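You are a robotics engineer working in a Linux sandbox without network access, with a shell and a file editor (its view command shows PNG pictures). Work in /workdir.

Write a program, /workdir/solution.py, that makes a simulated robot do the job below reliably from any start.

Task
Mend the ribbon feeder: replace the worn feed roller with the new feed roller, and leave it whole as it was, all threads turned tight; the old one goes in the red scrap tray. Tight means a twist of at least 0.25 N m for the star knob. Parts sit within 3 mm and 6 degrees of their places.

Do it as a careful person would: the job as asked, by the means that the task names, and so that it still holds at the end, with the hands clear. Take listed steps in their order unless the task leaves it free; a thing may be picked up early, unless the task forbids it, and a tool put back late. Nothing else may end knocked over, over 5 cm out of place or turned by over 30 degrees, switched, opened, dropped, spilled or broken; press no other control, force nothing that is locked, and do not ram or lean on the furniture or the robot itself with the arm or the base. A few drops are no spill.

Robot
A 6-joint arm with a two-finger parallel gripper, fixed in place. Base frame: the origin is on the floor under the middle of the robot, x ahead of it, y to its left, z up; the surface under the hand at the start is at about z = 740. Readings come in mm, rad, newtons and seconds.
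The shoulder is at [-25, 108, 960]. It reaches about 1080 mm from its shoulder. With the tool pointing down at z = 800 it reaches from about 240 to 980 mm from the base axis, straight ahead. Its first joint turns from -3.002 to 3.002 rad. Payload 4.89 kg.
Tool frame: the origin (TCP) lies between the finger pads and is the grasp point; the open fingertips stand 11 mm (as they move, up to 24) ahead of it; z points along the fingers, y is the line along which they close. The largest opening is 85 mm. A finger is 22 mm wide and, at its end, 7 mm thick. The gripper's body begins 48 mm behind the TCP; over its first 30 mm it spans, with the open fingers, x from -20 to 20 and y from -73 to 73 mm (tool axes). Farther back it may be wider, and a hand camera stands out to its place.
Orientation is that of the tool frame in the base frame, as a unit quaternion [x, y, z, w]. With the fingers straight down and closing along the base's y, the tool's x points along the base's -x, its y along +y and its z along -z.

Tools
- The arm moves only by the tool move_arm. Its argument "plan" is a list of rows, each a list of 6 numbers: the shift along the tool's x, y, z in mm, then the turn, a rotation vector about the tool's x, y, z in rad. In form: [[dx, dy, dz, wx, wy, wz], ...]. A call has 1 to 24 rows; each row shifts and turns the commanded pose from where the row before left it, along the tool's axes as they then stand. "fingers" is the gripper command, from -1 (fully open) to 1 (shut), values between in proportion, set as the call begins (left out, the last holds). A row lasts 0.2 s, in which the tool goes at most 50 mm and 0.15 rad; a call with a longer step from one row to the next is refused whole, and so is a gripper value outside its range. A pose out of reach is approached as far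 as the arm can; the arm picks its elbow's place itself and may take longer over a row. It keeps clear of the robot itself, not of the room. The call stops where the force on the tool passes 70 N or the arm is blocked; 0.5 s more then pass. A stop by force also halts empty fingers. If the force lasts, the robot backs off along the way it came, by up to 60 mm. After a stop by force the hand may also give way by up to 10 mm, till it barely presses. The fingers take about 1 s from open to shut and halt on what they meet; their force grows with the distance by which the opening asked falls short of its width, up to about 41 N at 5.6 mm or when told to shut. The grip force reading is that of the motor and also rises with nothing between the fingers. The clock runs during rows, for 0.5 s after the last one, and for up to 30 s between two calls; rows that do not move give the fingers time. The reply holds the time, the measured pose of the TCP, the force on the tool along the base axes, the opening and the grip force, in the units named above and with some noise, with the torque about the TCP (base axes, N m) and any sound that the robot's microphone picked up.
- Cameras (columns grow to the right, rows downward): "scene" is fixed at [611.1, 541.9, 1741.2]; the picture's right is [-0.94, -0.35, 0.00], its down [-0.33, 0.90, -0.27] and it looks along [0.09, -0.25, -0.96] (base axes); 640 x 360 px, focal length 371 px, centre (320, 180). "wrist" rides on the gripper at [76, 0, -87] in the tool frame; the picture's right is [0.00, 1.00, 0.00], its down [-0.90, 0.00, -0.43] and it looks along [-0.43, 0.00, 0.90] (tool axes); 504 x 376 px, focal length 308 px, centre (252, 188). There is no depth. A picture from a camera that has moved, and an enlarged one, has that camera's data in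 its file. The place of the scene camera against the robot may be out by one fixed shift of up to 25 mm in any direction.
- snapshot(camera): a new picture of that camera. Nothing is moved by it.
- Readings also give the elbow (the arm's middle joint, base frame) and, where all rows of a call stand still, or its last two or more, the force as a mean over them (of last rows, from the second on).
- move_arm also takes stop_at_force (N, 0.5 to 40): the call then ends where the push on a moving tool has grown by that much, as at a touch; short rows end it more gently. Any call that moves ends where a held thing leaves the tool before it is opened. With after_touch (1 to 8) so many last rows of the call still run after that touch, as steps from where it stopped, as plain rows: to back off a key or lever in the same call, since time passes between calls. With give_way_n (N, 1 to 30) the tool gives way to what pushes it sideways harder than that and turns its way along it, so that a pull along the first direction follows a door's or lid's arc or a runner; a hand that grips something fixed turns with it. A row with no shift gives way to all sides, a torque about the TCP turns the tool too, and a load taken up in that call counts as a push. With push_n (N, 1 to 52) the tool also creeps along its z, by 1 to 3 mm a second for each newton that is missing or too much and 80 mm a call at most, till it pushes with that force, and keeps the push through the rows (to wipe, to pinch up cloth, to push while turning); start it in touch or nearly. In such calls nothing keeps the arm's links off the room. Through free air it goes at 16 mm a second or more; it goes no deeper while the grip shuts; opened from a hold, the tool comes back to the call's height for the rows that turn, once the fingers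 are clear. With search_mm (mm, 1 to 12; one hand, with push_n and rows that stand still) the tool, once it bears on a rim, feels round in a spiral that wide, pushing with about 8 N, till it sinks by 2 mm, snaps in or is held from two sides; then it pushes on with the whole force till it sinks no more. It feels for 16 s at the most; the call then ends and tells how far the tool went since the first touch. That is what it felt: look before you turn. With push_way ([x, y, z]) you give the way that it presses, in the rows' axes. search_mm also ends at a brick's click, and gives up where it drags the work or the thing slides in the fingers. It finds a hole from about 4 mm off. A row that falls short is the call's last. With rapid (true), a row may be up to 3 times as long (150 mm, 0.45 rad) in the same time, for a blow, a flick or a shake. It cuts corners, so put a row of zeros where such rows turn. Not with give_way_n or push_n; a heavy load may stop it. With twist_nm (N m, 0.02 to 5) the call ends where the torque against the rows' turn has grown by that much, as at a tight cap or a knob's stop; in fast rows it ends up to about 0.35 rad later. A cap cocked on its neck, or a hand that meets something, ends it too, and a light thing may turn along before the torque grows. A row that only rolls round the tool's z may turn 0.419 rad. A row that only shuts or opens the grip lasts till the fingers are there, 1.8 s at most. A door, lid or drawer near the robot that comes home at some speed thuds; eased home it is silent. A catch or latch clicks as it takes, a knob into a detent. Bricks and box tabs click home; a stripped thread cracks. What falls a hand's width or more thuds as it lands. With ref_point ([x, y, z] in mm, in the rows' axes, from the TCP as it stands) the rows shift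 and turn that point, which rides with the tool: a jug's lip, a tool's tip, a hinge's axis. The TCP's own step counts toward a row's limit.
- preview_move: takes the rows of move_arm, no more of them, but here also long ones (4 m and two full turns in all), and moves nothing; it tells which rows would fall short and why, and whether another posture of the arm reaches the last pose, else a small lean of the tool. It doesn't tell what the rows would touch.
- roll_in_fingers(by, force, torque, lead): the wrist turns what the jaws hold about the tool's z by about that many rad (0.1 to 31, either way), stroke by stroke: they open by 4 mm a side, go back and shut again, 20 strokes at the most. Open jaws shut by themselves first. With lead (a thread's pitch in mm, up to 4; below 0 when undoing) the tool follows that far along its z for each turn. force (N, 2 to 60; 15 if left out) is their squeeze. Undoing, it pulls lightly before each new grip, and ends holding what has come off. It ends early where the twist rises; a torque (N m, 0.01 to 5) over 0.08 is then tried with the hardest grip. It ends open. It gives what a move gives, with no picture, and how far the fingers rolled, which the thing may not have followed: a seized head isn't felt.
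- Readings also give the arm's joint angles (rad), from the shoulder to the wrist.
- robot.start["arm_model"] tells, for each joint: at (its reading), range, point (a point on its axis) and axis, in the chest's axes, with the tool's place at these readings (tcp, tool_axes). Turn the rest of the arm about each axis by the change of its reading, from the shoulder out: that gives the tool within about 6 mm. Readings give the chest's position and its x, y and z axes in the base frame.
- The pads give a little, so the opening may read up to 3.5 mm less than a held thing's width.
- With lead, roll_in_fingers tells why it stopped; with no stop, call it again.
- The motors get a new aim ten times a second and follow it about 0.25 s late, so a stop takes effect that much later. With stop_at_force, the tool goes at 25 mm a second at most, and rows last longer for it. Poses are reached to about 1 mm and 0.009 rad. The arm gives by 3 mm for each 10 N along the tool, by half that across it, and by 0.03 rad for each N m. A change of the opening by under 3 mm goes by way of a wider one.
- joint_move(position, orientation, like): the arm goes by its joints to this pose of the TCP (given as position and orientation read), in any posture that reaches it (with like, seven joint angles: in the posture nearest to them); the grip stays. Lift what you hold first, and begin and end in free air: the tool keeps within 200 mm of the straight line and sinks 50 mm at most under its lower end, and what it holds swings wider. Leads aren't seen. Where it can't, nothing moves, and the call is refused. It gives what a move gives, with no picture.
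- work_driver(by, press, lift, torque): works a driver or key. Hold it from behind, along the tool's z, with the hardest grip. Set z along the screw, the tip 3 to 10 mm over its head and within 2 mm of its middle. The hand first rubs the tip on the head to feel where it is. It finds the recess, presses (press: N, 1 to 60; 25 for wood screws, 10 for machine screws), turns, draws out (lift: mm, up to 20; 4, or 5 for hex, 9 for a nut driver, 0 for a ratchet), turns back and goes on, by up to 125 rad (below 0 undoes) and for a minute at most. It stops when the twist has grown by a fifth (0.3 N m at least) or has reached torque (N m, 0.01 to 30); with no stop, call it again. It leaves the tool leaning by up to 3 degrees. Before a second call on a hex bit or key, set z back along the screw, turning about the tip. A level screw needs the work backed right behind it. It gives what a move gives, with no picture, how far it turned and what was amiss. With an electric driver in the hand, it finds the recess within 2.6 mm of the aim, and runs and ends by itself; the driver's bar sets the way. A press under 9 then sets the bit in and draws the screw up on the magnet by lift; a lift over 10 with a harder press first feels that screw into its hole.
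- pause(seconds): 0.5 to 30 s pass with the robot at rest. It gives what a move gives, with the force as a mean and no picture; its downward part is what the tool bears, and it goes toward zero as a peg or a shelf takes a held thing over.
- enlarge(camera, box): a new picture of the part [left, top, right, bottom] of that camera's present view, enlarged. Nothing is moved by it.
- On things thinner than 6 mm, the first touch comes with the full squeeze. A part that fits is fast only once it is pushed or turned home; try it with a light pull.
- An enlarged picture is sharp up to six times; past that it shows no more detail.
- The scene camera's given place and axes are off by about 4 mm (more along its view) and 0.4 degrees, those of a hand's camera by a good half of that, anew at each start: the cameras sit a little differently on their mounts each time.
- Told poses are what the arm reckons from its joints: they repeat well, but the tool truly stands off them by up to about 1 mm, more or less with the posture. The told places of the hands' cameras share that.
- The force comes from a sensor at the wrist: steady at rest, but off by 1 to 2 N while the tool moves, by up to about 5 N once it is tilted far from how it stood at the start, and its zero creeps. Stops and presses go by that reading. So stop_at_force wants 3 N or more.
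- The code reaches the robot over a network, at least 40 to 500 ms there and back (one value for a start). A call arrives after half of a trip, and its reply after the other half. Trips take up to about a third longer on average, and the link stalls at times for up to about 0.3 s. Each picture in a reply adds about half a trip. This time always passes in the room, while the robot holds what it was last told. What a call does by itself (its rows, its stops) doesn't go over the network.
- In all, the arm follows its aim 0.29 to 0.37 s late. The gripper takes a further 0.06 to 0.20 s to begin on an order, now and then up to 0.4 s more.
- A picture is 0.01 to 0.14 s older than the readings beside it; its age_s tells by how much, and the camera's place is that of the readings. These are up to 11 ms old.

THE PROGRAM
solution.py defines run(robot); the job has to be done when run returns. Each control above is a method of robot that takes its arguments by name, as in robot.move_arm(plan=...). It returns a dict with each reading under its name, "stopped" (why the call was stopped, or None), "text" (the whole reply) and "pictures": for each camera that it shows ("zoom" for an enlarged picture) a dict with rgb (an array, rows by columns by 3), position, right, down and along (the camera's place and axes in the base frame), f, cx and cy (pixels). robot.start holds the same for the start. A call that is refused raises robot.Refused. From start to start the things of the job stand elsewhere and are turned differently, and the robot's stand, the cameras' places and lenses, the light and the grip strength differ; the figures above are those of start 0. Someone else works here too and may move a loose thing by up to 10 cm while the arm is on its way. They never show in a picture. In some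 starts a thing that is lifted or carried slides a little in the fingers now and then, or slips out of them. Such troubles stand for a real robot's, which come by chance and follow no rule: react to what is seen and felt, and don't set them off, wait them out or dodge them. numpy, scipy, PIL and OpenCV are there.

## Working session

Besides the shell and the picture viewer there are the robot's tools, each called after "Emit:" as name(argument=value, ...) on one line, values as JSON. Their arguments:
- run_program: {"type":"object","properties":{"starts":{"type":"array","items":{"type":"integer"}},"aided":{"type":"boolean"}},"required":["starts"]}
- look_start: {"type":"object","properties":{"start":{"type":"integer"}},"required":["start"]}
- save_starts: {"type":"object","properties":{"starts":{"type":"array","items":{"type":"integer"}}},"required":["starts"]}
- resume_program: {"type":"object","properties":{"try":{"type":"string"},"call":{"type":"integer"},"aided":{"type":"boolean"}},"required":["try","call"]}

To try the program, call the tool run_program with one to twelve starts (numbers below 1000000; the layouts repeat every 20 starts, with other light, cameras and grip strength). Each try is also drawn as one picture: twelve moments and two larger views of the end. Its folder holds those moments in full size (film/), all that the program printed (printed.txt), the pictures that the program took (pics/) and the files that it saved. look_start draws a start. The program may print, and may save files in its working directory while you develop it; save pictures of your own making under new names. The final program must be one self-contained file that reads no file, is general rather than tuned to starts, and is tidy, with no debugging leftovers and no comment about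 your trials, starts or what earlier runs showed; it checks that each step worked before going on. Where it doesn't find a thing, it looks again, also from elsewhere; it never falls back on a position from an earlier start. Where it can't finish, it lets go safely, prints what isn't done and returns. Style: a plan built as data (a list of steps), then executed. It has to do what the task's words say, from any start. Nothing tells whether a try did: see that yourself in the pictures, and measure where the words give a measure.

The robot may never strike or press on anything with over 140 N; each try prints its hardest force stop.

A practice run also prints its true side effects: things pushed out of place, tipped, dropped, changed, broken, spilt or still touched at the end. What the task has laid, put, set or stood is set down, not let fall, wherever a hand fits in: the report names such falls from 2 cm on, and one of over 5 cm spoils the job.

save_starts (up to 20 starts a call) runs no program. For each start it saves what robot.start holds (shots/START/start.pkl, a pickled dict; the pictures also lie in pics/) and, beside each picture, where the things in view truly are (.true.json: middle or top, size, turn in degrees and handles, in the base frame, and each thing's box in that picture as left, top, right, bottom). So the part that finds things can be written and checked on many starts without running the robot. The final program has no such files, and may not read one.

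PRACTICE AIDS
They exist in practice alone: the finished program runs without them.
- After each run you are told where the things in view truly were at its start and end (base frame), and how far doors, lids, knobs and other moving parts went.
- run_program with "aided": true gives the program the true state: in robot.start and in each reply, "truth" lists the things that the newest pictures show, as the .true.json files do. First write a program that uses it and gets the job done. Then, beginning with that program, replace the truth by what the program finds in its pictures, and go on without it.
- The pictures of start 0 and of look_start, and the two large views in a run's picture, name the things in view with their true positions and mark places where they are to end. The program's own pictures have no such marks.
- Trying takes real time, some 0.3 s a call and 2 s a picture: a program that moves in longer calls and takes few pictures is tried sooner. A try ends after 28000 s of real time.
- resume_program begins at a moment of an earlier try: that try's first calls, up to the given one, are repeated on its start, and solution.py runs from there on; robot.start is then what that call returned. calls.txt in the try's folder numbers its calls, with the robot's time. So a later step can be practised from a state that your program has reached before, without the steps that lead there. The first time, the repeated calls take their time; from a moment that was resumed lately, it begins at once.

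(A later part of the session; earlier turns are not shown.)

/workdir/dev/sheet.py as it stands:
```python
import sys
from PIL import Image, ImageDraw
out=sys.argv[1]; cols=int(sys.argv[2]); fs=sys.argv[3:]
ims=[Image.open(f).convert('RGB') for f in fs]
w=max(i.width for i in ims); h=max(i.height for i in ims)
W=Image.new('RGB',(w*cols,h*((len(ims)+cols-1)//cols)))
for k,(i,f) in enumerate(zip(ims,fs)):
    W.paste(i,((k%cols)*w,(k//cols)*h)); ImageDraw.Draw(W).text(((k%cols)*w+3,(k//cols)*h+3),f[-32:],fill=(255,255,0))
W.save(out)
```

```bash
cd /workdir; d=$(ls -d runs/* | tail -1); cut -c1-170 $d/printed.txt | head -45;  python3 dev/sheet.py /tmp/s.png 4 $(ls $d/pics/*zoom.png | tail -13)
```

```text
pause t 261.8 p [679.8, 309.4, 877.0] e [162.76  -0.8    0.69] F [0.5, -0.7, -0.9] T [0.12, 0.07, -0.01] w 33.6 35.9 stop None [('mean force', [0.51, -0.51, -0.83])]
goto [680 310 900] t 264.9 p [679.5, 310.2, 900.2] e [90.    0.   -0.16] F [0.2, -0.2, -0.8] T [0.05, 0.04, 0.0] w 33.6 36.4 stop None [('mean force', [0.3, -0.14, -0.9])
goto [560 250 900] t 268.4 p [560.5, 250.2, 899.9] e [-0.11 -0.    0.11] F [0.5, -0.3, -0.6] T [0.06, 0.07, -0.01] w 33.6 36.1 stop None [('mean force', [0.25, -0.3, -0.7
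[[560.5 560.5 560.5 559.4 559.5 559.4 559.1 559.1 559.1 558.2 558.2 558.2 558.2 558.2 558.2 558.2 558.2 558.2 558.2 558.2 559.1 559.1]
 [250.2 250.2 250.2 249.4 249.4 249.4 250.5 250.4 250.4 250.  250.  250.  250.  250.  250.  250.  250.  250.  250.  250.  250.4 250.3]
 [899.8 899.8 899.8 899.8 899.8 899.8 899.8 899.8 899.8 899.6 899.6 899.6 899.6 899.6 899.6 899.6 899.6 899.6 899.6 899.6 899.6 899.7]]
[[559.1 559.1 559.1 559.1 559.1 559.  559.5 559.5 559.5 559.5 559.5 559.5 559.  559.  559.  559.  559.4 559.4 559.4 559.4 559.4 559.4]
 [250.3 250.4 250.4 250.4 250.3 250.4 252.1 252.1 252.  252.1 252.1 252.  252.7 252.7 252.7 252.7 251.8 251.8 251.8 251.8 251.8 251.8]
 [899.6 899.6 899.6 899.6 899.6 899.6 900.4 900.5 900.5 900.4 900.4 900.5 900.1 900.2 900.1 900.2 900.2 900.2 900.2 900.2 900.2 900.2]]
[[559.4 559.4 558.5 558.5 558.5 558.5 558.5 559.1 559.1 559.1 559.1 559.1 559.  559.  559.  559.  559.1 559.1 559.1 559.1 559.  559. ]
 [251.8 251.8 251.4 251.4 251.4 251.4 251.4 250.6 250.7 250.6 250.7 250.7 250.6 250.6 250.6 250.6 250.8 250.8 250.8 250.8 250.7 250.7]
 [900.2 900.2 899.  899.  899.  899.  899.  898.1 898.2 898.2 898.2 898.2 897.  897.  897.  897.  898.  898.  898.  898.  898.8 898.7]]
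[[ 559.   559.   559.   558.9  559.   559.   559.   559.1  559.1  559.   559.   559. ]
 [ 250.7  250.7  250.7  250.7  250.8  250.8  250.8  250.9  251.   251.   251.   251. ]
 [ 898.7  898.7  898.7  898.6  898.6  898.6  898.6  898.6  898.5  898.5  898.5  898.5]
 [   0.     0.     0.     0.     0.     0.     0.     0.     0.     0.     0.     0. ]
 [1000.  1000.  1000.  1000.  1000.  1000.  1000.  1000.  1000.  1000.  1000.  1000. ]
 [   1.     1.     1.    -3.    -3.    -3.    -3.    -5.    -9.    -9.    -9.    -9. ]
 [   0.     0.     0.     2.     2.     2.     2.    -2.     1.     1.     1.     1. ]]
 t 340.8 p [559.0, 250.9, 898.3] e [0.   0.   0.11] F [0.5, -0.2, -0.4] T [0.04, 0.06, 0.0] w 33.6 35.6 stop None []
goto [560 250 775] t 342.5 p [560.8, 250.3, 775.7] e [0.   0.   0.11] F [0.5, -0.2, -0.4] T [0.04, 0.07, 0.01] w 33.6 36.1 stop None [('mean force', [1.02, -0.2, -0.85])]
goto [560 250 760] t 343.6 p [560.6, 250.3, 773.4] e [0.   0.   0.11] F [0.1, -0.7, 0.3] T [0.1, 0.05, 0.0] w 33.6 36.2 stop stopped in row 1: the force on the tool chang
pause t 344.7 p [560.7, 250.3, 773.4] e [0.   0.   0.11] F [0.3, -0.7, -0.1] T [0.09, 0.04, 0.0] w 33.6 35.6 stop None [('mean force', [0.29, -0.73, 0.06])]
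move_arm t 346.4 p [560.7, 250.3, 773.4] e [0.   0.   0.11] F [0.4, -0.6, -0.3] T [0.1, 0.06, 0.0] w 60.5 0.1 stop None [('mean force', [0.34, -0.56, -0.25])]
goto [560 250 850] t 348.0 p [559.3, 249.8, 850.0] e [0.   0.   0.11] F [0.3, -0.2, -0.5] T [0.03, 0.05, 0.01] w 60.5 0.1 stop None [('mean force', [-0.2, -0.42, -0.19])]
    star knob [561.0, 250.0, 753.0] 180.0 0
goto [680 370 900] t 351.8 p [680.5, 370.4, 900.7] e [90.    0.    0.16] F [-0.1, -0.7, -0.1] T [0.11, -0.01, -0.01] w 60.5 0.1 stop None [('mean force', [0.03, -0.47, 0.
goto [680 370 819] t 353.7 p [679.7, 369.8, 819.2] e [90.    0.    0.16] F [0.0, -0.3, 0.0] T [0.05, 0.0, 0.0] w 60.5 0.1 stop None [('mean force', [0.56, -0.26, -0.34])]
move_arm t 355.4 p [679.9, 369.6, 819.3] e [90.   -0.16 -0.16] F [0.4, 0.1, -0.2] T [-0.01, 0.05, 0.0] w 29.9 35.8 stop None [('mean force', [0.24, -0.07, 0.1])]
goto [680 370 825] t 357.4 p [679.8, 369.6, 824.4] e [90.   -0.08 -0.08] F [0.2, -0.4, -1.2] T [0.07, 0.03, 0.0] w 29.9 35.3 stop None [('mean force', [0.16, -0.38, -1.38
goto [680 370 860] t 360.1 p [679.5, 369.7, 860.3] e [90.    0.08  0.24] F [0.2, 0.1, -1.6] T [-0.01, 0.03, 0.0] w 29.9 35.8 stop None [('mean force', [0.07, -0.16, -1.69
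    roller bridge [680.0, 370.0, 841.0] -90.0 1
goto [560 420 860] t 362.3 p [560.5, 419.8, 860.2] e [90.  0. -0.] F [0.1, -0.4, -1.3] T [0.07, 0.02, 0.0] w 29.9 35.8 stop None [('mean force', [-0.41, -0.24, -1.45])]
goto [560 420 772] t 363.8 p [560.0, 420.4, 772.3] e [90.  0. -0.] F [0.2, -0.4, -1.4] T [0.06, 0.03, 0.01] w 29.9 36.1 stop None [('mean force', [0.52, -0.06, -1.9])]
goto [560 420 760] t 365.1 p [559.5, 419.9, 765.2] e [90.    0.   -0.16] F [-0.7, -0.5, 0.9] T [0.3, -0.04, 0.04] w 29.9 35.5 stop stopped in row 1: the force on the tool
pause t 366.2 p [559.5, 419.9, 765.2] e [90.  0. -0.] F [0.2, -0.1, 0.6] T [-0.1, 0.13, -0.03] w 29.9 35.9 stop None [('mean force', [-0.12, -0.39, 0.2])]
move_arm t 367.8 p [559.5, 419.9, 765.2] e [90.    0.   -0.16] F [0.1, -0.2, 0.2] T [0.04, 0.01, 0.01] w 60.5 0.0 stop None [('mean force', [0.22, -0.13, 0.01])]
goto [560 420 880] t 369.5 p [560.3, 419.8, 880.5] e [90.    0.   -0.16] F [0.1, -0.6, -0.6] T [0.1, 0.02, 0.0] w 60.5 0.2 stop None [('mean force', [-0.26, -0.47, -0.16]
    roller bridge [560.0, 421.0, 746.0] -90.0 0
goto [680 387 880] t 371.5 p [680.1, 387.1, 879.3] e [90.  0. -0.] F [0.2, -0.3, -0.3] T [0.05, 0.02, 0.0] w 60.5 0.0 stop None [('mean force', [0.83, -0.44, 0.04])]
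move_arm t 373.1 p [680.1, 387.1, 879.3] e [90.  0. -0.] F [0.0, -0.5, -0.3] T [0.08, -0.01, 0.0] w 66.5 0.0 stop None [('mean force', [0.19, -0.46, -0.32])]
goto [680 387 785] t 374.9 p [679.3, 387.6, 785.6] e [90.  0. -0.] F [-0.1, 0.0, 0.2] T [0.01, -0.01, 0.0] w 66.5 0.2 stop None [('mean force', [0.26, 0.0, -0.2])]
move_arm t 377.5 p [679.6, 387.4, 785.5] e [90.    0.24  0.24] F [-0.1, 0.4, -0.2] T [-0.01, 0.02, 0.01] w 48.8 34.9 stop None [('mean force', [0.21, 0.15, 0.05])]
goto [680 387 795] t 379.6 p [680.4, 387.2, 794.7] e [90.   -0.08 -0.08] F [0.1, 0.2, -0.9] T [0.05, 0.07, 0.0] w 48.8 35.2 stop None [('mean force', [0.03, 0.22, -1.24])
goto [680 387 860] t 383.5 p [680.2, 387.2, 860.6] e [90.   -0.08 -0.08] F [0.3, -0.1, -1.3] T [0.03, 0.03, -0.02] w 48.8 35.1 stop None [('mean force', [0.24, -0.26, -1.
```

View /tmp/s.png

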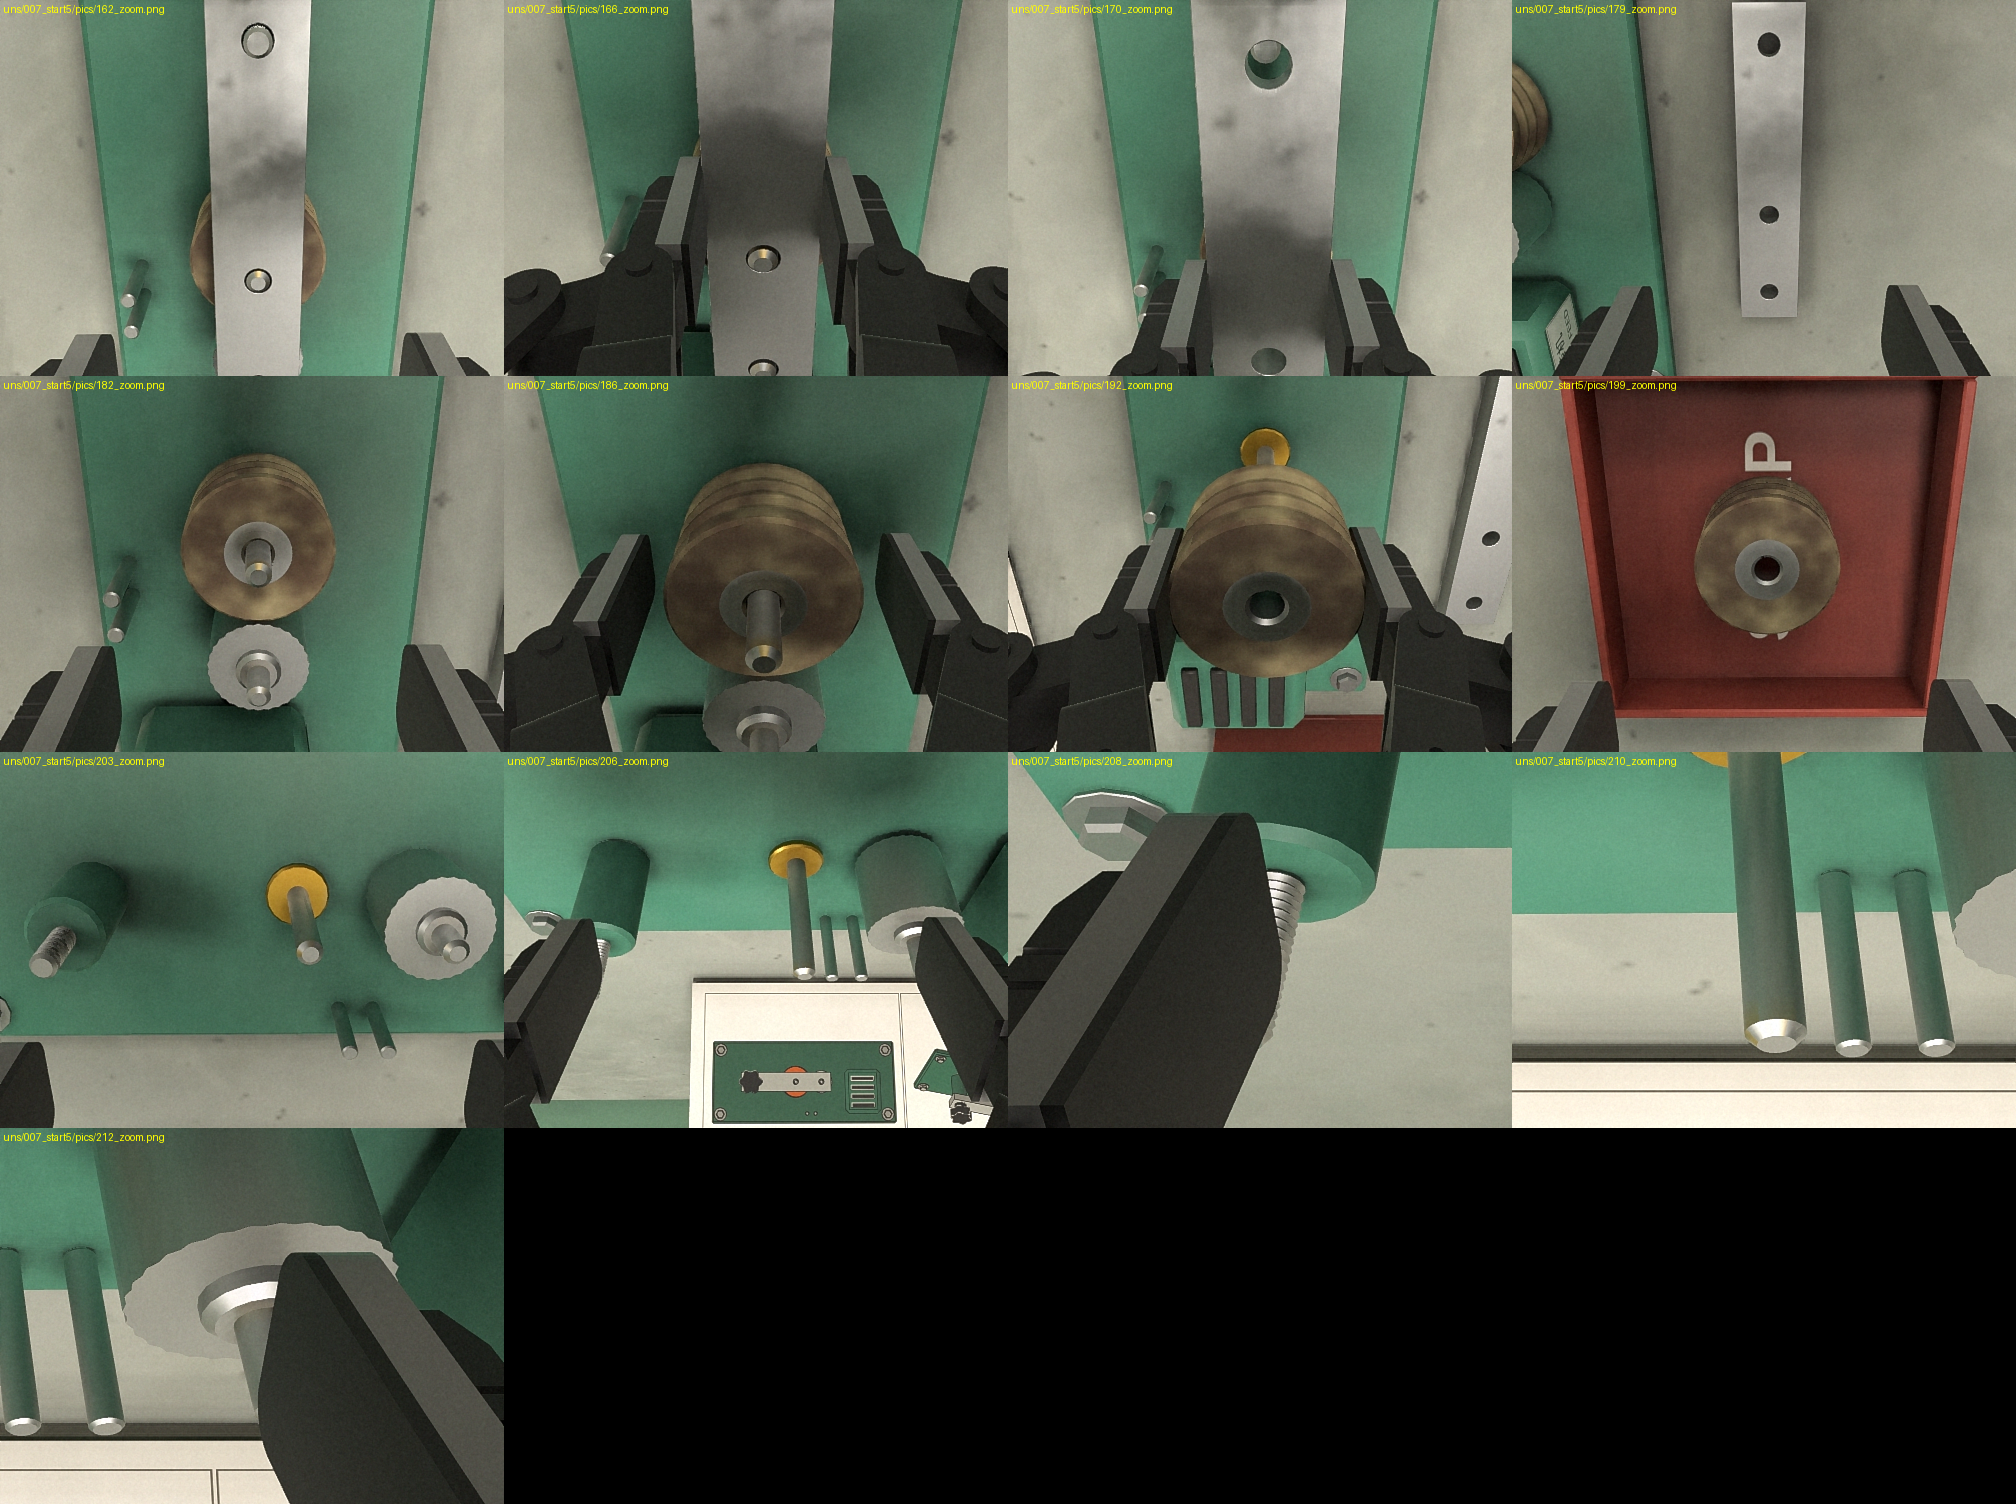

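```bash
cd /workdir; ls runs dev; tail -3 runs/007_start5/calls.txt; cat runs/007_start5/pics/203_zoom.json; echo; ls runs/007_start5/pics | grep zoom.png | tr '\n' ' '
```

```text
dev:
head0.py
head1.py
sheet.py

runs:
002_start1
003_start5
004_start5
005_start5
006_start5
007_start5
189 401.0 s snapshot
190 401.1 s enlarge
191 403.1 s move_arm
{"position": [603.3, 369.2, 966.3], "right": [-0.0027, 1.0, 0.0052], "down": [0.9029, 0.0002, 0.4298], "along": [0.4298, 0.0058, -0.9029], "f": 596.0, "cx": 253.9, "cy": 209.3, "age_s": 0.075}
064_zoom.png 159_zoom.png 162_zoom.png 166_zoom.png 170_zoom.png 179_zoom.png 182_zoom.png 186_zoom.png 192_zoom.png 199_zoom.png 203_zoom.png 206_zoom.png 208_zoom.png 210_zoom.png 212_zoom.png 
```

```bash
cd /workdir; cat > dev/head2.py <<'EOF'
import numpy as np, pickle
from scipy.spatial.transform import Rotation as Rot
np.set_printoptions(precision=2, suppress=True, linewidth=200)
DOWN = np.diag([-1.0, 1.0, -1.0])
def Rz(a): return Rot.from_euler('z', a, degrees=True).as_matrix()
def Ry(a): return Rot.from_euler('y', a, degrees=True).as_matrix()
def proj(c, P):
    d = np.array(P) - c['position']; z = d @ c['along']
    return np.array([c['cx'] + c['f'] * (d @ c['right']) / z, c['cy'] + c['f'] * (d @ c['down']) / z])
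def grip(w): return float(np.clip(1 - 2 * w / 85, -1, 1))
def tr(r, *names):
    for t in r['truth']:
        if t['name'] in names: print('   ', t['name'], t.get('centre'), t['yaw'], t.get('tilt'))
class Arm:
    def __init__(s, robot):
        s.r = robot; s.last = robot.start
        if 'position' not in s.last: s.last = robot.pause(seconds=0.5)
        s.p, s.R = s.pose(); s.var = 1.0
    def pose(s):
        return np.array(s.last['position'], float), Rot.from_quat(s.last['orientation']).as_matrix()
    def show(s, tag):
        r = s.last; p, R = s.pose()
        e = Rot.from_matrix(R @ DOWN).as_euler('xyz', degrees=True)
        print(tag, 't', r['t'], 'p', r['position'], 'e', e, 'F', r.get('mean force', r['ft_force']), 'T', r['ft_torque'], 'w', r['grip_width'], r['finger_force'], str(r['stopped'])[:60] if r['stopped'] else '', [(k, r[k]) for k in r if k not in ('mean force', 'stopped', 'text', 't', 'position', 'orientation', 'ft_force', 'ft_torque', 'grip_width', 'finger_force', 'joint angles', 'elbow', "joints allow a turn about the tool's z of", 'chest position', 'chest axes', 'truth', 'pictures') and not k.startswith('stopped')] or '')
    def call(s, name, **kw):
        s.last = getattr(s.r, name)(**kw); s.show(name); return s.last
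    def sync(s):
        s.p, s.R = s.pose(); s.var = 1.0
    def goto(s, p, R=None, step=45, turn=0.14, free=True, quiet=False, **kw):
        R = s.R if R is None else R
        p0, R0 = s.p, s.R
        d = np.array(p, float) - p0
        w = Rot.from_matrix(R0.T @ R).as_rotvec()
        n = int(max(1, np.ceil(np.linalg.norm(d) / step), np.ceil(np.linalg.norm(w) / turn)))
        rows = []; Rc = R0
        for i in range(n):
            rows.append(list(Rc.T @ d / n) + list(w / n)); Rc = Rc @ Rot.from_rotvec(w / n).as_matrix()
        if not kw.get('stop_at_force') and not kw.get('twist_nm'): rows += [[0]*6]
        for i in range(0, len(rows), 24):
            s.last = s.r.move_arm(plan=[[float(v) for v in r] for r in rows[i:i+24]], **kw)
            if s.last['stopped']: break
        mp, mR = s.pose()
        if s.last['stopped']:
            if np.linalg.norm(d) > 2:
                t = (mp - p0) @ d / (d @ d)
            else:
                t = Rot.from_matrix(R0.T @ mR).as_rotvec() @ w / (w @ w)
            s.p = p0 + t * d; s.R = R0 @ Rot.from_rotvec(w * t).as_matrix()
        else:
            s.p, s.R = np.array(p, float), R
            if free:
                g = s.var / (s.var + 1); s.var = s.var * (1 - g) + 0.01
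                s.p = s.p + g * (mp - s.p); s.R = s.R @ Rot.from_rotvec(g * Rot.from_matrix(s.R.T @ mR).as_rotvec()).as_matrix()
        if not quiet: s.show('goto %s' % np.round(p,1))
        return s.last
    def fingers(s, w):
        return s.call('move_arm', plan=[[0]*6], fingers=grip(w))
    def zoom(s, P, half):
        r = s.r.snapshot(camera='wrist'); c = r['pictures']['wrist']
        u, v = proj(c, P); u = np.clip(u, half, 504-half); v = np.clip(v, half*.746, 376-half*.746)
        return s.r.enlarge(camera='wrist', box=[int(u-half), int(v-half*.746), int(u+half), int(v+half*.746)])
EOF
cat dev/head2.py > solution.py; cat >> solution.py <<'EOF'
def run(robot):
    a = Arm(robot)
    R = Rz(90) @ DOWN
    a.goto([750, 77, 880], R)
    r = a.zoom([750, 77, 774], 110); tr(r, 'new feed roller')
    a.fingers(70)
    a.goto([750, 77, 769], R)
    a.fingers(0)
    a.goto([750, 77, 860], R)
    r = a.zoom([750, 77, 850], 150); tr(r, 'new feed roller')
    a.goto([680, 387, 860], R)
    a.goto([680, 387, 840], R)
    r = a.zoom([680, 387, 830], 170); tr(r, 'new feed roller')
    for off in (4, 3, 2, 1):
        a.goto([680, 387+off, 840], R)
        a.goto([680, 387+off, 815], R, stop_at_force=8, free=False)
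        a.call('pause', seconds=0.5)
        a.goto([680, 387+off, 840], R)
    a.goto([680, 387, 840], R)
    a.goto([680, 387, 780], R, stop_at_force=8, free=False)
    a.call('pause', seconds=0.5)
    a.fingers(66)
    a.goto([680, 387, 880], R)
    r = a.zoom([680, 387, 790], 110); tr(r, 'new feed roller')
    a.goto([560, 421, 880], R)
    a.goto([560, 421, 765.2], R)
    a.fingers(0)
    a.goto([560, 421, 855], R)
    a.goto([680, 370, 855], R)
    a.goto([680, 370, 846], R)
    r = a.zoom([680, 350, 830], 200); tr(r, 'roller bridge')
    for off in (3, 2, 1):
        a.goto([680, 370+off, 846], R)
        a.goto([680, 370+off, 821], R, stop_at_force=8, free=False)
        a.call('pause', seconds=0.5)
        r = a.zoom([680, 350, 830], 200); tr(r, 'roller bridge')
        a.goto([680, 370+off, 846], R)
    a.goto([680, 370, 846], R)
    a.goto([680, 370, 815], R, stop_at_force=8, free=False)
    a.call('pause', seconds=0.5)
    a.fingers(60)
    a.goto([680, 370, 900], R)
    r = a.zoom([680, 350, 806], 150); tr(r, 'roller bridge')
    a.goto([561, 250, 860], DOWN)
    r = a.zoom([561, 250, 766], 80); tr(r, 'star knob')
    a.goto([560.7, 250.3, 770], DOWN)
    a.fingers(0)
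    a.goto([560.7, 250.3, 860], DOWN)
    a.goto([680, 310, 860], DOWN)
    r = a.zoom([680, 310, 840], 150); tr(r, 'star knob')
EOF
```

```text
(no output)
```

Emit:
resume_program(try="runs/007_start5", call=191, aided=true)

```text
start 5: the program ran to its end; ended at 487 s after 78 calls; force stops 0; side effects: rf knob is still touched; picture: runs/008_start5/film.png
truly, at the start (base frame, mm): new feed roller middle [750.0, 77.0, 757.0], turned -85.0 degrees; roller bridge middle [680.0, 370.0, 800.0], turned -90.0 degrees; star knob middle [680.0, 310.0, 819.0], turned -90.0 degrees; worn feed roller middle [680.0, 387.0, 773.0], turned -90.0 degrees; red scrap tray top [650.0, 655.0, 744.0], turned -90.0 degrees; scrap tray middle [650.0, 655.0, 755.0], turned -90.0 degrees
truly, at the end (base frame, mm): new feed roller middle [773.0, 154.0, 757.0], turned -83.0 degrees; roller bridge middle [680.0, 370.0, 800.0], turned -90.0 degrees; star knob middle [680.0, 310.0, 843.0], turned -180.0 degrees; worn feed roller middle [651.0, 654.0, 761.0], turned -90.0 degrees; red scrap tray top [650.0, 655.0, 744.0], turned -90.0 degrees; leaflet middle [923.0, 533.0, 873.0], turned -91.0 degrees; scrap tray middle [650.0, 655.0, 755.0], turned -90.0 degrees
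 [ 0.16 -0.   90.16] F [0.2, -0.5, -2.1] T [0.1, 0.02, -0.02] w 29.9 36.3  
goto [680 372 821] t 460.9 p [680.2, 370.6, 822.0] e [ 0.08  0.08 90.16] F [1.4, -3.2, -1.6] T [0.01, 0.07, 0.05] w 29.9 35.6 stopped in row 1: the force on the tool changed by as much a 
pause t 462.1 p [680.2, 370.6, 822.1] e [ 0.08  0.08 90.16] F [1.19, -3.4, -1.53] T [0.04, 0.05, 0.06] w 29.9 36.3  
    roller bridge [680.0, 370.0, 804.0] -90.0 3
goto [680 372 846] t 463.5 p [679.8, 372.0, 846.0] e [ 0.16 -0.   90.16] F [0.1, -0.3, -1.9] T [0.07, 0.02, 0.0] w 29.9 35.8  
goto [680 371 846] t 464.6 p [680.5, 371.1, 846.6] e [ 0.16 -0.   90.16] F [0.1, -0.2, -2.0] T [0.05, 0.01, -0.01] w 29.9 35.6  
goto [680 371 821] t 466.3 p [680.2, 370.8, 821.5] e [-0.   -0.16 90.16] F [0.0, -1.9, 0.7] T [0.19, 0.05, 0.04] w 29.9 35.7  
pause t 467.4 p [680.2, 370.8, 821.6] e [ 0.08 -0.24 90.16] F [0.21, -1.82, 0.66] T [0.15, 0.04, 0.01] w 29.9 35.7  
    roller bridge [680.0, 370.0, 803.0] -90.0 3
goto [680 371 846] t 468.8 p [679.7, 370.7, 846.4] e [ 0.16 -0.   90.08] F [0.5, -0.3, -2.2] T [0.06, 0.07, 0.0] w 29.9 35.5  
goto [680 370 846] t 469.9 p [680.4, 369.9, 846.0] e [ 0.16 -0.   90.08] F [0.2, -0.2, -1.7] T [0.04, 0.04, -0.01] w 29.9 35.4  
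goto [680 370 815] t 471.9 p [680.7, 370.0, 818.1] e [-0.   -0.65 90.16] F [-1.5, -2.0, 5.3] T [0.38, 0.0, 0.03] w 29.9 35.6  
pause t 473.0 p [680.7, 370.0, 818.1] e [-0.   -0.49 90.16] F [-1.37, -1.96, 5.42] T [0.39, -0.01, 0.06] w 29.9 36.0  
move_arm t 475.3 p [680.6, 370.0, 818.1] e [-0.   -0.49 90.16] F [-0.02, -0.32, 0.07] T [0.1, 0.0, 0.01] w 60.5 0.1  
goto [680 370 900] t 476.6 p [679.6, 369.8, 900.5] e [-0.24 -0.08 90.16] F [0.2, -0.2, -0.2] T [0.05, 0.02, 0.0] w 60.5 0.0  
    roller bridge [680.0, 370.0, 800.0] -90.0 0
goto [561 250 860] t 480.3 p [560.8, 250.1, 860.3] e [ 0.11 -0.23 -0.  ] F [0.6, -0.1, -0.2] T [0.04, 0.08, 0.0] w 60.5 0.1  
    star knob [561.0, 250.0, 753.0] 180.0 0
goto [560.7 250.3 770. ] t 482.1 p [560.3, 250.8, 770.3] e [ 0.11 -0.23  0.11] F [0.6, -0.3, 0.3] T [0.06, 0.08, 0.01] w 60.5 0.0  
move_arm t 483.8 p [560.3, 250.8, 770.5] e [ 0.11 -0.23  0.11] F [0.46, -0.35, 0.03] T [0.07, 0.07, 0.01] w 33.6 35.1  
goto [560.7 250.3 860. ] t 485.1 p [560.0, 250.8, 860.8] e [ 0.11 -0.23  0.11] F [0.7, -0.2, -0.8] T [0.05, 0.08, 0.0] w 33.6 35.3  
goto [680 310 860] t 486.6 p [679.9, 310.3, 860.6] e [-0.11  0.    0.11] F [-0.1, -0.4, -0.4] T [0.06, -0.03, 0.0] w 33.6 36.3  
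    star knob [680.0, 310.0, 843.0] -180.0 0
```

```bash
cd /workdir; d=$(ls -d runs/* | tail -1); cut -c1-170 $d/printed.txt | head -48;  python3 dev/sheet.py /tmp/s.png 4 $(ls $d/pics/*zoom.png | tail -11)
```

```text
goto [750  77 880] t 406.4 p [749.9, 76.8, 879.9] e [ 0.32 -0.   90.32] F [-0.2, 0.0, -0.4] T [0.01, -0.02, 0.0] w 85.1 0.0  
    new feed roller [750.0, 77.0, 757.0] -85.0 0
move_arm t 408.1 p [749.9, 76.9, 880.0] e [ 0.24  0.08 90.16] F [-0.11, -0.01, -0.12] T [0.03, 0.0, 0.01] w 69.9 0.1  
goto [750  77 769] t 409.6 p [750.3, 76.9, 769.2] e [ 0.32 -0.   90.16] F [0.1, -0.6, 0.4] T [0.1, 0.01, 0.0] w 69.9 0.0  
move_arm t 411.3 p [750.4, 76.9, 769.3] e [ 0.32  0.   89.92] F [0.28, -0.68, -0.05] T [0.12, 0.01, 0.01] w 0.0 28.1  
goto [750  77 860] t 412.8 p [750.0, 76.8, 860.5] e [ 0.08  0.08 89.84] F [0.3, -0.1, -0.7] T [0.02, 0.05, -0.01] w 0.0 28.4  
    new feed roller [773.0, 154.0, 757.0] -83.0 0
goto [680 387 860] t 415.8 p [679.3, 387.5, 859.1] e [ 0.08  0.08 89.84] F [0.2, 0.0, -0.5] T [0.02, 0.02, 0.0] w 0.0 28.4  
goto [680 387 840] t 416.9 p [679.7, 387.4, 839.7] e [ 0.08  0.08 89.84] F [0.2, -0.2, 0.3] T [0.05, 0.03, 0.0] w 0.0 28.5  
    new feed roller [773.0, 154.0, 757.0] -83.0 0
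goto [680 391 840] t 418.3 p [679.9, 391.3, 839.3] e [ 0.08  0.08 89.84] F [0.0, -0.7, 0.3] T [0.13, -0.01, 0.0] w 0.0 28.8  
goto [680 391 815] t 419.8 p [679.9, 391.3, 831.7] e [ 0.08  0.08 89.84] F [-0.1, -0.8, 1.4] T [0.1, 0.05, 0.0] w 0.0 29.2 stopped in row 1: the force on the tool changed
pause t 421.0 p [679.9, 391.3, 831.7] e [ 0.08  0.08 89.84] F [0.23, -0.64, 0.4] T [0.12, 0.04, 0.0] w 0.0 28.7  
goto [680 391 840] t 422.1 p [679.7, 391.3, 839.5] e [ 0.08  0.08 89.84] F [0.6, 0.0, -0.4] T [0.03, 0.09, -0.01] w 0.0 28.6  
goto [680 390 840] t 423.2 p [680.3, 390.2, 839.7] e [ 0.08  0.08 89.84] F [0.3, -0.1, -0.7] T [0.03, 0.04, -0.01] w 0.0 29.1  
goto [680 390 815] t 424.6 p [680.2, 390.2, 831.8] e [ 0.08  0.08 89.84] F [0.6, -0.3, 0.3] T [0.06, 0.09, 0.0] w 0.0 28.6 stopped in row 1: the force on the tool changed
pause t 425.8 p [680.3, 390.3, 831.8] e [ 0.08  0.08 89.84] F [0.27, -0.41, 0.43] T [0.07, 0.02, 0.0] w 0.0 27.8  
goto [680 390 840] t 426.9 p [680.1, 390.3, 839.2] e [ 0.08  0.08 89.84] F [-0.3, -0.3, -0.6] T [0.05, -0.05, -0.02] w 0.0 28.6  
goto [680 389 840] t 428.0 p [680.8, 389.4, 839.3] e [ 0.08  0.08 89.84] F [0.1, -0.1, -0.3] T [0.03, 0.01, -0.01] w 0.0 28.1  
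goto [680 389 815] t 429.4 p [679.8, 389.0, 831.9] e [ 0.08  0.08 89.84] F [0.4, -0.3, 0.1] T [0.05, 0.06, 0.0] w 0.0 28.2 stopped in row 1: the force on the tool changed
pause t 430.6 p [679.8, 389.0, 831.9] e [ 0.08  0.08 89.84] F [0.31, -0.38, 0.22] T [0.05, 0.04, 0.0] w 0.0 28.2  
goto [680 389 840] t 431.7 p [679.8, 389.0, 839.4] e [ 0.08  0.08 89.84] F [0.0, -0.2, -0.6] T [0.04, 0.0, 0.0] w 0.0 28.5  
goto [680 388 840] t 432.8 p [680.2, 388.2, 839.2] e [ 0.08  0.08 89.84] F [-0.1, 0.0, -0.3] T [0.01, 0.0, -0.01] w 0.0 28.9  
goto [680 388 815] t 434.2 p [680.5, 388.2, 831.7] e [ 0.08  0.08 89.84] F [0.2, -0.5, 0.2] T [0.09, 0.03, 0.0] w 0.0 28.9 stopped in row 1: the force on the tool changed
pause t 435.3 p [680.5, 388.3, 831.7] e [ 0.08  0.08 89.84] F [0.34, -0.41, 0.22] T [0.07, 0.05, 0.0] w 0.0 28.6  
goto [680 388 840] t 436.4 p [680.6, 388.3, 839.9] e [ 0.08  0.08 89.84] F [-0.1, 0.0, -0.3] T [0.02, -0.01, -0.01] w 0.0 28.4  
goto [680 387 840] t 437.5 p [679.8, 386.8, 840.0] e [ 0.08  0.08 89.84] F [0.0, -0.3, -0.4] T [0.07, 0.0, -0.01] w 0.0 28.9  
goto [680 387 780] t 439.0 p [680.2, 387.0, 831.9] e [ 0.08  0.08 89.84] F [-0.1, 0.0, 0.9] T [0.0, 0.01, -0.01] w 0.0 28.3 stopped in row 1: the force on the tool change
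pause t 440.1 p [680.2, 387.0, 831.9] e [ 0.08  0.08 89.84] F [0.14, 0.04, 0.57] T [0.03, 0.02, -0.01] w 0.0 28.5  
move_arm t 442.0 p [680.1, 387.0, 832.0] e [ 0.08  0.08 90.32] F [0.34, -0.31, 0.51] T [0.09, 0.09, 0.01] w 66.5 0.1  
goto [680 387 880] t 443.3 p [679.8, 386.9, 879.5] e [ 0.08  0.08 90.32] F [0.1, 0.0, -0.4] T [0.01, 0.01, -0.01] w 66.5 0.0  
    new feed roller [773.0, 154.0, 757.0] -83.0 0
goto [560 421 880] t 445.2 p [559.5, 420.7, 879.3] e [-0.16  0.   90.32] F [0.6, -0.2, -0.2] T [0.04, 0.08, 0.0] w 66.5 0.0  
goto [560.  421.  765.2] t 446.7 p [559.9, 420.8, 764.6] e [-0.16  0.   90.16] F [0.2, -1.0, -0.2] T [0.16, 0.03, 0.0] w 66.5 0.0  
move_arm t 448.2 p [559.8, 420.7, 764.7] e [-0.16  0.   90.16] F [0.13, -0.64, -0.07] T [0.18, 0.0, 0.03] w 29.9 35.4  
goto [560 421 855] t 449.5 p [559.7, 420.7, 854.1] e [-0.16  0.   90.16] F [0.0, -0.1, -2.1] T [0.04, -0.01, -0.01] w 29.9 35.9  
goto [680 370 855] t 451.2 p [680.6, 369.9, 854.5] e [-0.16  0.   90.16] F [0.1, -0.2, -1.4] T [0.05, 0.03, -0.01] w 29.9 34.8  
goto [680 370 846] t 452.3 p [680.5, 370.0, 845.6] e [-0.16  0.   90.16] F [0.1, -0.7, -1.0] T [0.11, 0.01, 0.01] w 29.9 35.7  
    roller bridge [680.0, 370.0, 827.0] -90.0 0
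goto [680 373 846] t 453.7 p [679.9, 373.0, 845.6] e [-0.16  0.   90.16] F [0.0, -0.7, -1.3] T [0.12, 0.0, 0.0] w 29.9 36.2  
goto [680 373 821] t 455.3 p [680.5, 373.1, 835.9] e [-0.24  0.41 90.16] F [0.4, -0.2, 0.2] T [0.11, 0.02, -0.02] w 29.9 35.5 stopped in row 1: the force on the tool chan
pause t 456.4 p [680.4, 373.1, 836.1] e [ 0.    0.16 90.16] F [-0.01, -0.21, 0.34] T [-0.07, -0.01, 0.01] w 29.9 35.7  
    roller bridge [680.0, 373.0, 818.0] -90.0 4
goto [680 373 846] t 457.8 p [680.0, 373.3, 845.7] e [ 0.16 -0.   90.16] F [0.0, -0.2, -2.7] T [0.05, -0.01, -0.02] w 29.9 36.2  
goto [680 372 846] t 458.9 p [679.4, 371.6, 846.5] e [ 0.16 -0.   90.16] F [0.2, -0.5, -2.1] T [0.1, 0.02, -0.02] w 29.9 36.3  
goto [680 372 821] t 460.9 p [680.2, 370.6, 822.0] e [ 0.08  0.08 90.16] F [1.4, -3.2, -1.6] T [0.01, 0.07, 0.05] w 29.9 35.6 stopped in row 1: the force on the tool chan
pause t 462.1 p [680.2, 370.6, 822.1] e [ 0.08  0.08 90.16] F [1.19, -3.4, -1.53] T [0.04, 0.05, 0.06] w 29.9 36.3  
    roller bridge [680.0, 370.0, 804.0] -90.0 3
```

View /tmp/s.png

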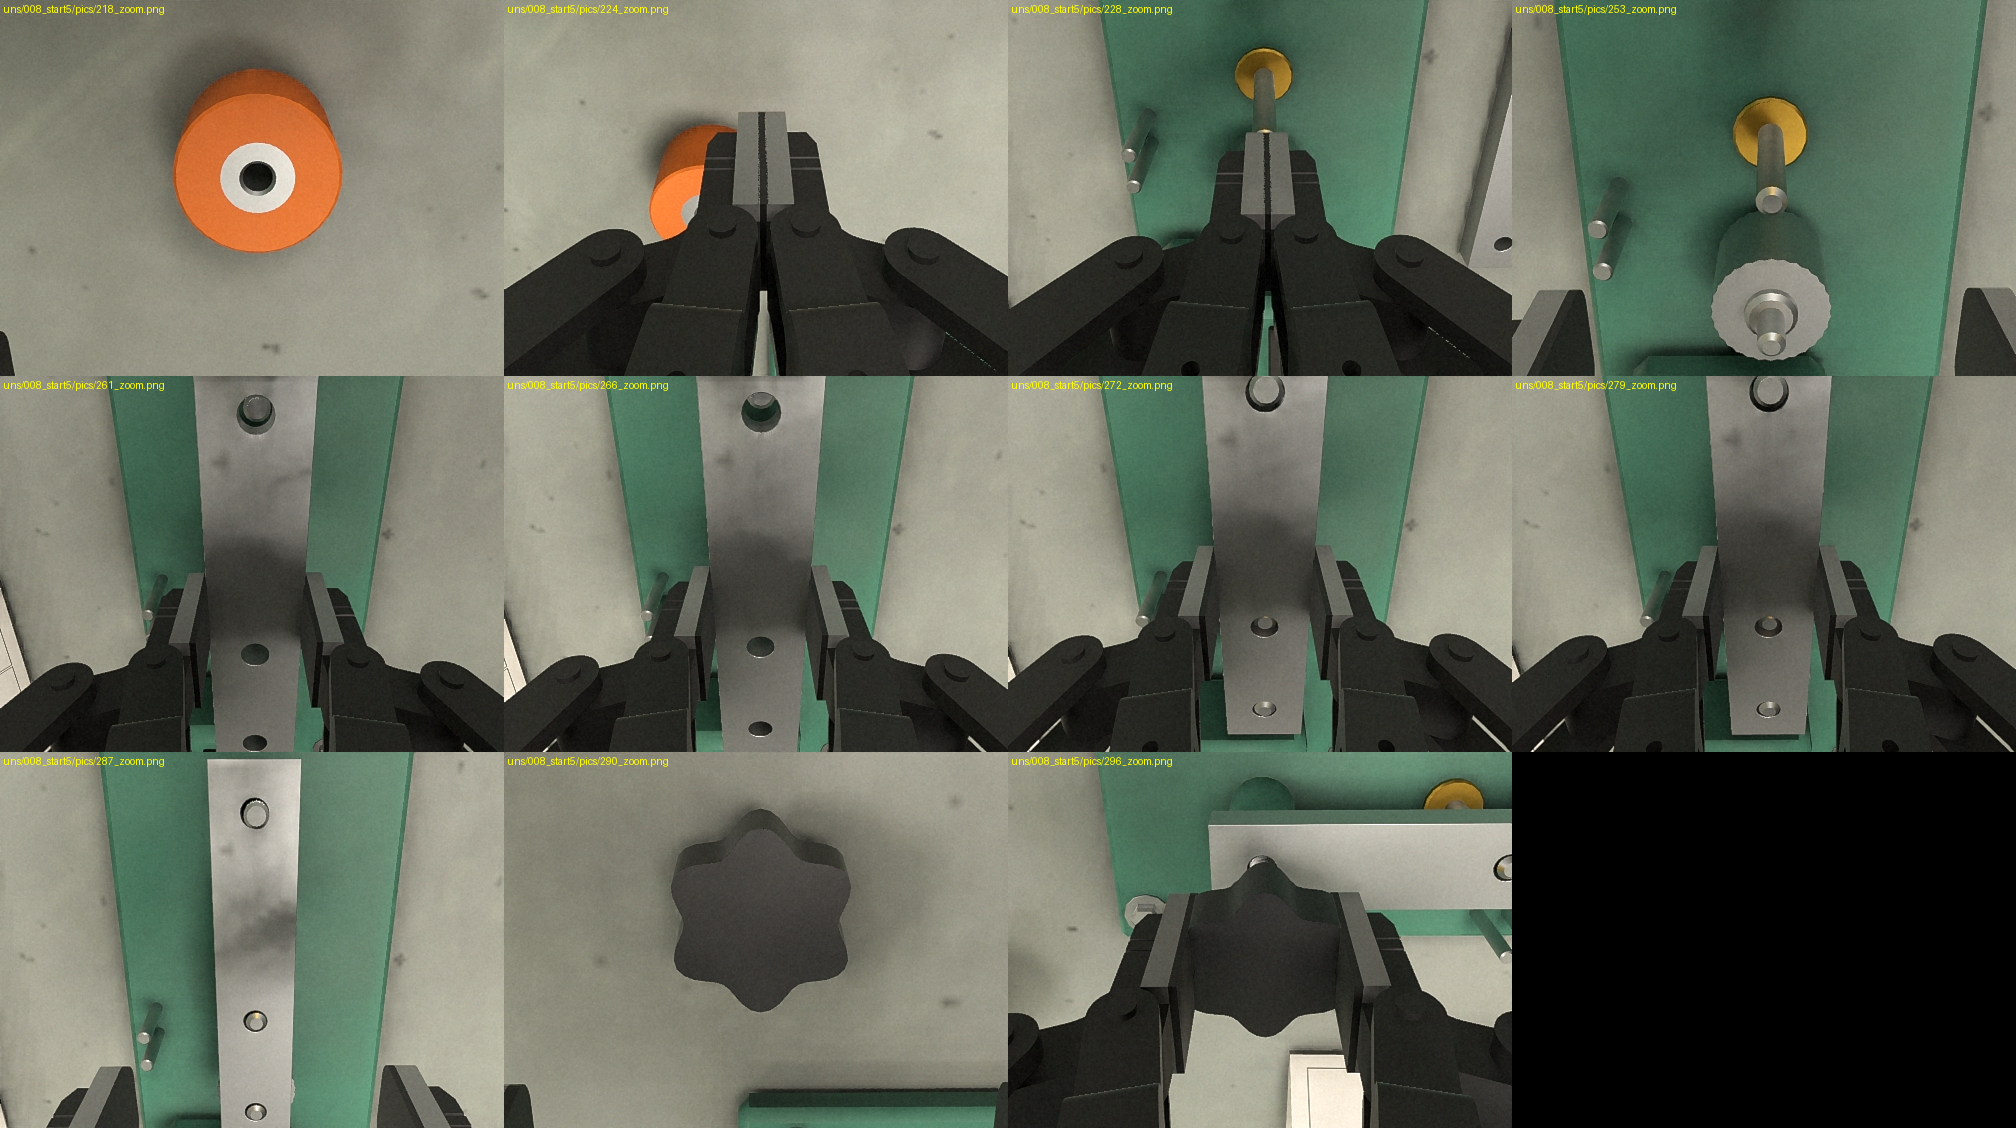

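```bash
cd /workdir; tail -1 runs/008_start5/calls.txt; cat dev/head2.py > solution.py; cat >> solution.py <<'EOF'
def run(robot):
    a = Arm(robot)
    for z in (858, 862, 859, 860): a.goto([680, 310, z], DOWN, quiet=True)
    for off in (3, 2, 1, 0):
        a.goto([680, 310+off, 852], DOWN, quiet=True)
        a.goto([680, 310+off, 835], DOWN, stop_at_force=6, free=False)
        r = a.call('pause', seconds=0.5); tr(robot.snapshot(camera='wrist'), 'star knob')
        if off: a.goto([680, 310+off, 852], DOWN, quiet=True)
    z = a.p[2] - 1.5
    a.goto([680, 310, z], DOWN, free=False)
    yaw = 0
    for i in range(4):
        yaw -= 30; a.goto([680, 310, z], Rz(yaw) @ DOWN, turn=0.4, free=False)
    r = a.zoom([680, 310, 835], 120); tr(r, 'star knob')
    a.goto([680, 310, z + 4], free=False)
    a.goto([680, 310, z], free=False)
    for s in range(9):
        a.fingers(50)
        for q in range(2):
            yaw += 120; a.goto([680, 310, z], Rz(yaw) @ DOWN, turn=0.4, quiet=True)
        a.fingers(0)
        for q in range(2):
            yaw -= 120; z -= 1.25 / 3
            r = a.goto([680, 310, z], Rz(yaw) @ DOWN, turn=0.3, free=False, twist_nm=0.12)
            if r['stopped']: break
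        tr(robot.snapshot(camera='wrist'), 'star knob')
        if r['stopped']: break
    a.call('pause', seconds=0.5)
    for i in range(8):
        r = a.goto(a.p, Rz(-3) @ a.R, free=False)
        if abs(r['ft_torque'][2]) > 0.6: break
    r = a.zoom([680, 310, 835], 120); tr(r, 'star knob')
EOF
```

```text
269 486.9 s enlarge
```

Emit:
resume_program(try="runs/008_start5", call=269, aided=true)

```text
start 5: the program ran to its end; ended at 631 s after 103 calls; force stops 0; side effects: rf knob is still touched; picture: runs/009_start5/film.png
truly, at the start (base frame, mm): new feed roller middle [750.0, 77.0, 757.0], turned -85.0 degrees; roller bridge middle [680.0, 370.0, 800.0], turned -90.0 degrees; star knob middle [680.0, 310.0, 819.0], turned -90.0 degrees; worn feed roller middle [680.0, 387.0, 773.0], turned -90.0 degrees; red scrap tray top [650.0, 655.0, 744.0], turned -90.0 degrees; scrap tray middle [650.0, 655.0, 755.0], turned -90.0 degrees
truly, at the end (base frame, mm): new feed roller middle [773.0, 154.0, 757.0], turned -83.0 degrees; roller bridge middle [680.0, 370.0, 800.0], turned -90.0 degrees; star knob middle [680.0, 310.0, 819.0], turned 153.0 degrees; worn feed roller middle [651.0, 654.0, 761.0], turned -90.0 degrees; red scrap tray top [650.0, 655.0, 744.0], turned -90.0 degrees; leaflet middle [923.0, 533.0, 873.0], turned -91.0 degrees; scrap tray middle [650.0, 655.0, 755.0], turned -90.0 degrees
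 0.0] w 50.4 0.0  
move_arm t 597.3 p [680.2, 310.1, 835.9] e [  0.31  -0.08 120.25] F [-0.96, -0.87, -0.17] T [0.03, 0.0, -0.01] w 33.6 35.8  
goto [680.  310.  836.8] t 599.4 p [680.2, 310.0, 835.5] e [ 0.34 -0.11 -0.23] F [0.0, -0.7, -0.1] T [0.24, -0.09, 0.04] w 33.6 35.8  
goto [680.  310.  836.4] t 601.5 p [679.9, 309.8, 835.1] e [   0.26   -0.02 -119.9 ] F [-0.4, 0.1, -0.2] T [-0.15, -0.11, 0.03] w 33.6 35.4  
    star knob [680.0, 310.0, 820.0] 180.0 0
move_arm t 603.0 p [679.9, 309.7, 835.1] e [  -0.24    0.27 -119.9 ] F [0.28, -0.47, -0.46] T [0.04, 0.07, 0.01] w 50.4 0.1  
move_arm t 608.7 p [680.0, 309.7, 835.4] e [  0.1    0.06 119.9 ] F [0.82, -0.23, 0.13] T [0.1, 0.03, 0.0] w 33.6 35.7  
goto [680. 310. 836.] t 610.9 p [679.8, 309.8, 835.0] e [ 0.11  0.11 -0.23] F [0.2, -0.2, 0.2] T [0.07, 0.0, 0.03] w 33.6 35.9  
goto [680.  310.  835.5] t 613.0 p [680.0, 310.0, 834.6] e [   0.06    0.1  -120.1 ] F [0.1, -0.3, -0.4] T [0.06, 0.0, 0.04] w 33.6 35.7  
    star knob [680.0, 310.0, 819.0] -60.0 0
move_arm t 614.4 p [680.0, 310.0, 834.6] e [   0.06    0.1  -120.  ] F [0.12, -0.32, -0.59] T [0.06, -0.02, 0.01] w 49.9 0.1  
move_arm t 620.1 p [679.9, 310.1, 834.0] e [  0.11  -0.2  120.  ] F [0.16, -0.19, 0.15] T [0.03, 0.07, 0.0] w 33.6 35.8  
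goto [680.  310.  835.1] t 622.4 p [680.0, 310.1, 833.6] e [-0.   -0.23  0.23] F [0.7, -0.4, -0.4] T [0.05, 0.12, 0.09] w 33.6 36.1  
goto [680.  310.  834.7] t 623.5 p [680.0, 310.0, 833.5] e [  0.14  -0.21 -15.29] F [2.5, 2.1, -0.2] T [-0.24, -0.18, -0.24] w 33.6 36.0 stopped in row 3: the torque grew by the amount asked; the c 
    star knob [680.0, 310.0, 819.0] 165.0 0
pause t 624.7 p [680.0, 310.1, 833.5] e [  0.03  -0.23 -14.82] F [0.2, -0.26, 0.79] T [0.61, 0.16, -0.19] w 33.6 35.8  
goto [680.  310.  835.1] t 625.8 p [680.0, 310.0, 833.5] e [  0.02  -0.11 -17.36] F [0.3, 0.6, -0.2] T [0.13, -0.37, 0.32] w 33.6 36.0  
goto [680.  310.  835.1] t 626.9 p [680.0, 310.0, 833.5] e [  0.02  -0.11 -20.04] F [3.5, -0.4, -0.2] T [-0.17, 0.36, 0.38] w 33.6 36.2  
goto [680.  310.  835.1] t 628.1 p [680.0, 310.0, 833.5] e [  0.02  -0.11 -22.96] F [3.0, 0.5, -0.2] T [0.08, -0.24, 0.5] w 33.6 36.0  
goto [680.  310.  835.1] t 629.2 p [680.0, 310.0, 833.4] e [ -0.09  -0.14 -25.77] F [-1.6, -1.9, 2.6] T [0.07, 0.46, 0.42] w 34.0 36.2  
goto [680.  310.  835.1] t 630.3 p [680.0, 310.0, 833.4] e [ -0.11  -0.03 -28.49] F [0.1, -1.4, -0.1] T [0.44, -0.48, 0.62] w 34.0 35.7  
    star knob [680.0, 310.0, 819.0] 153.0 0
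```

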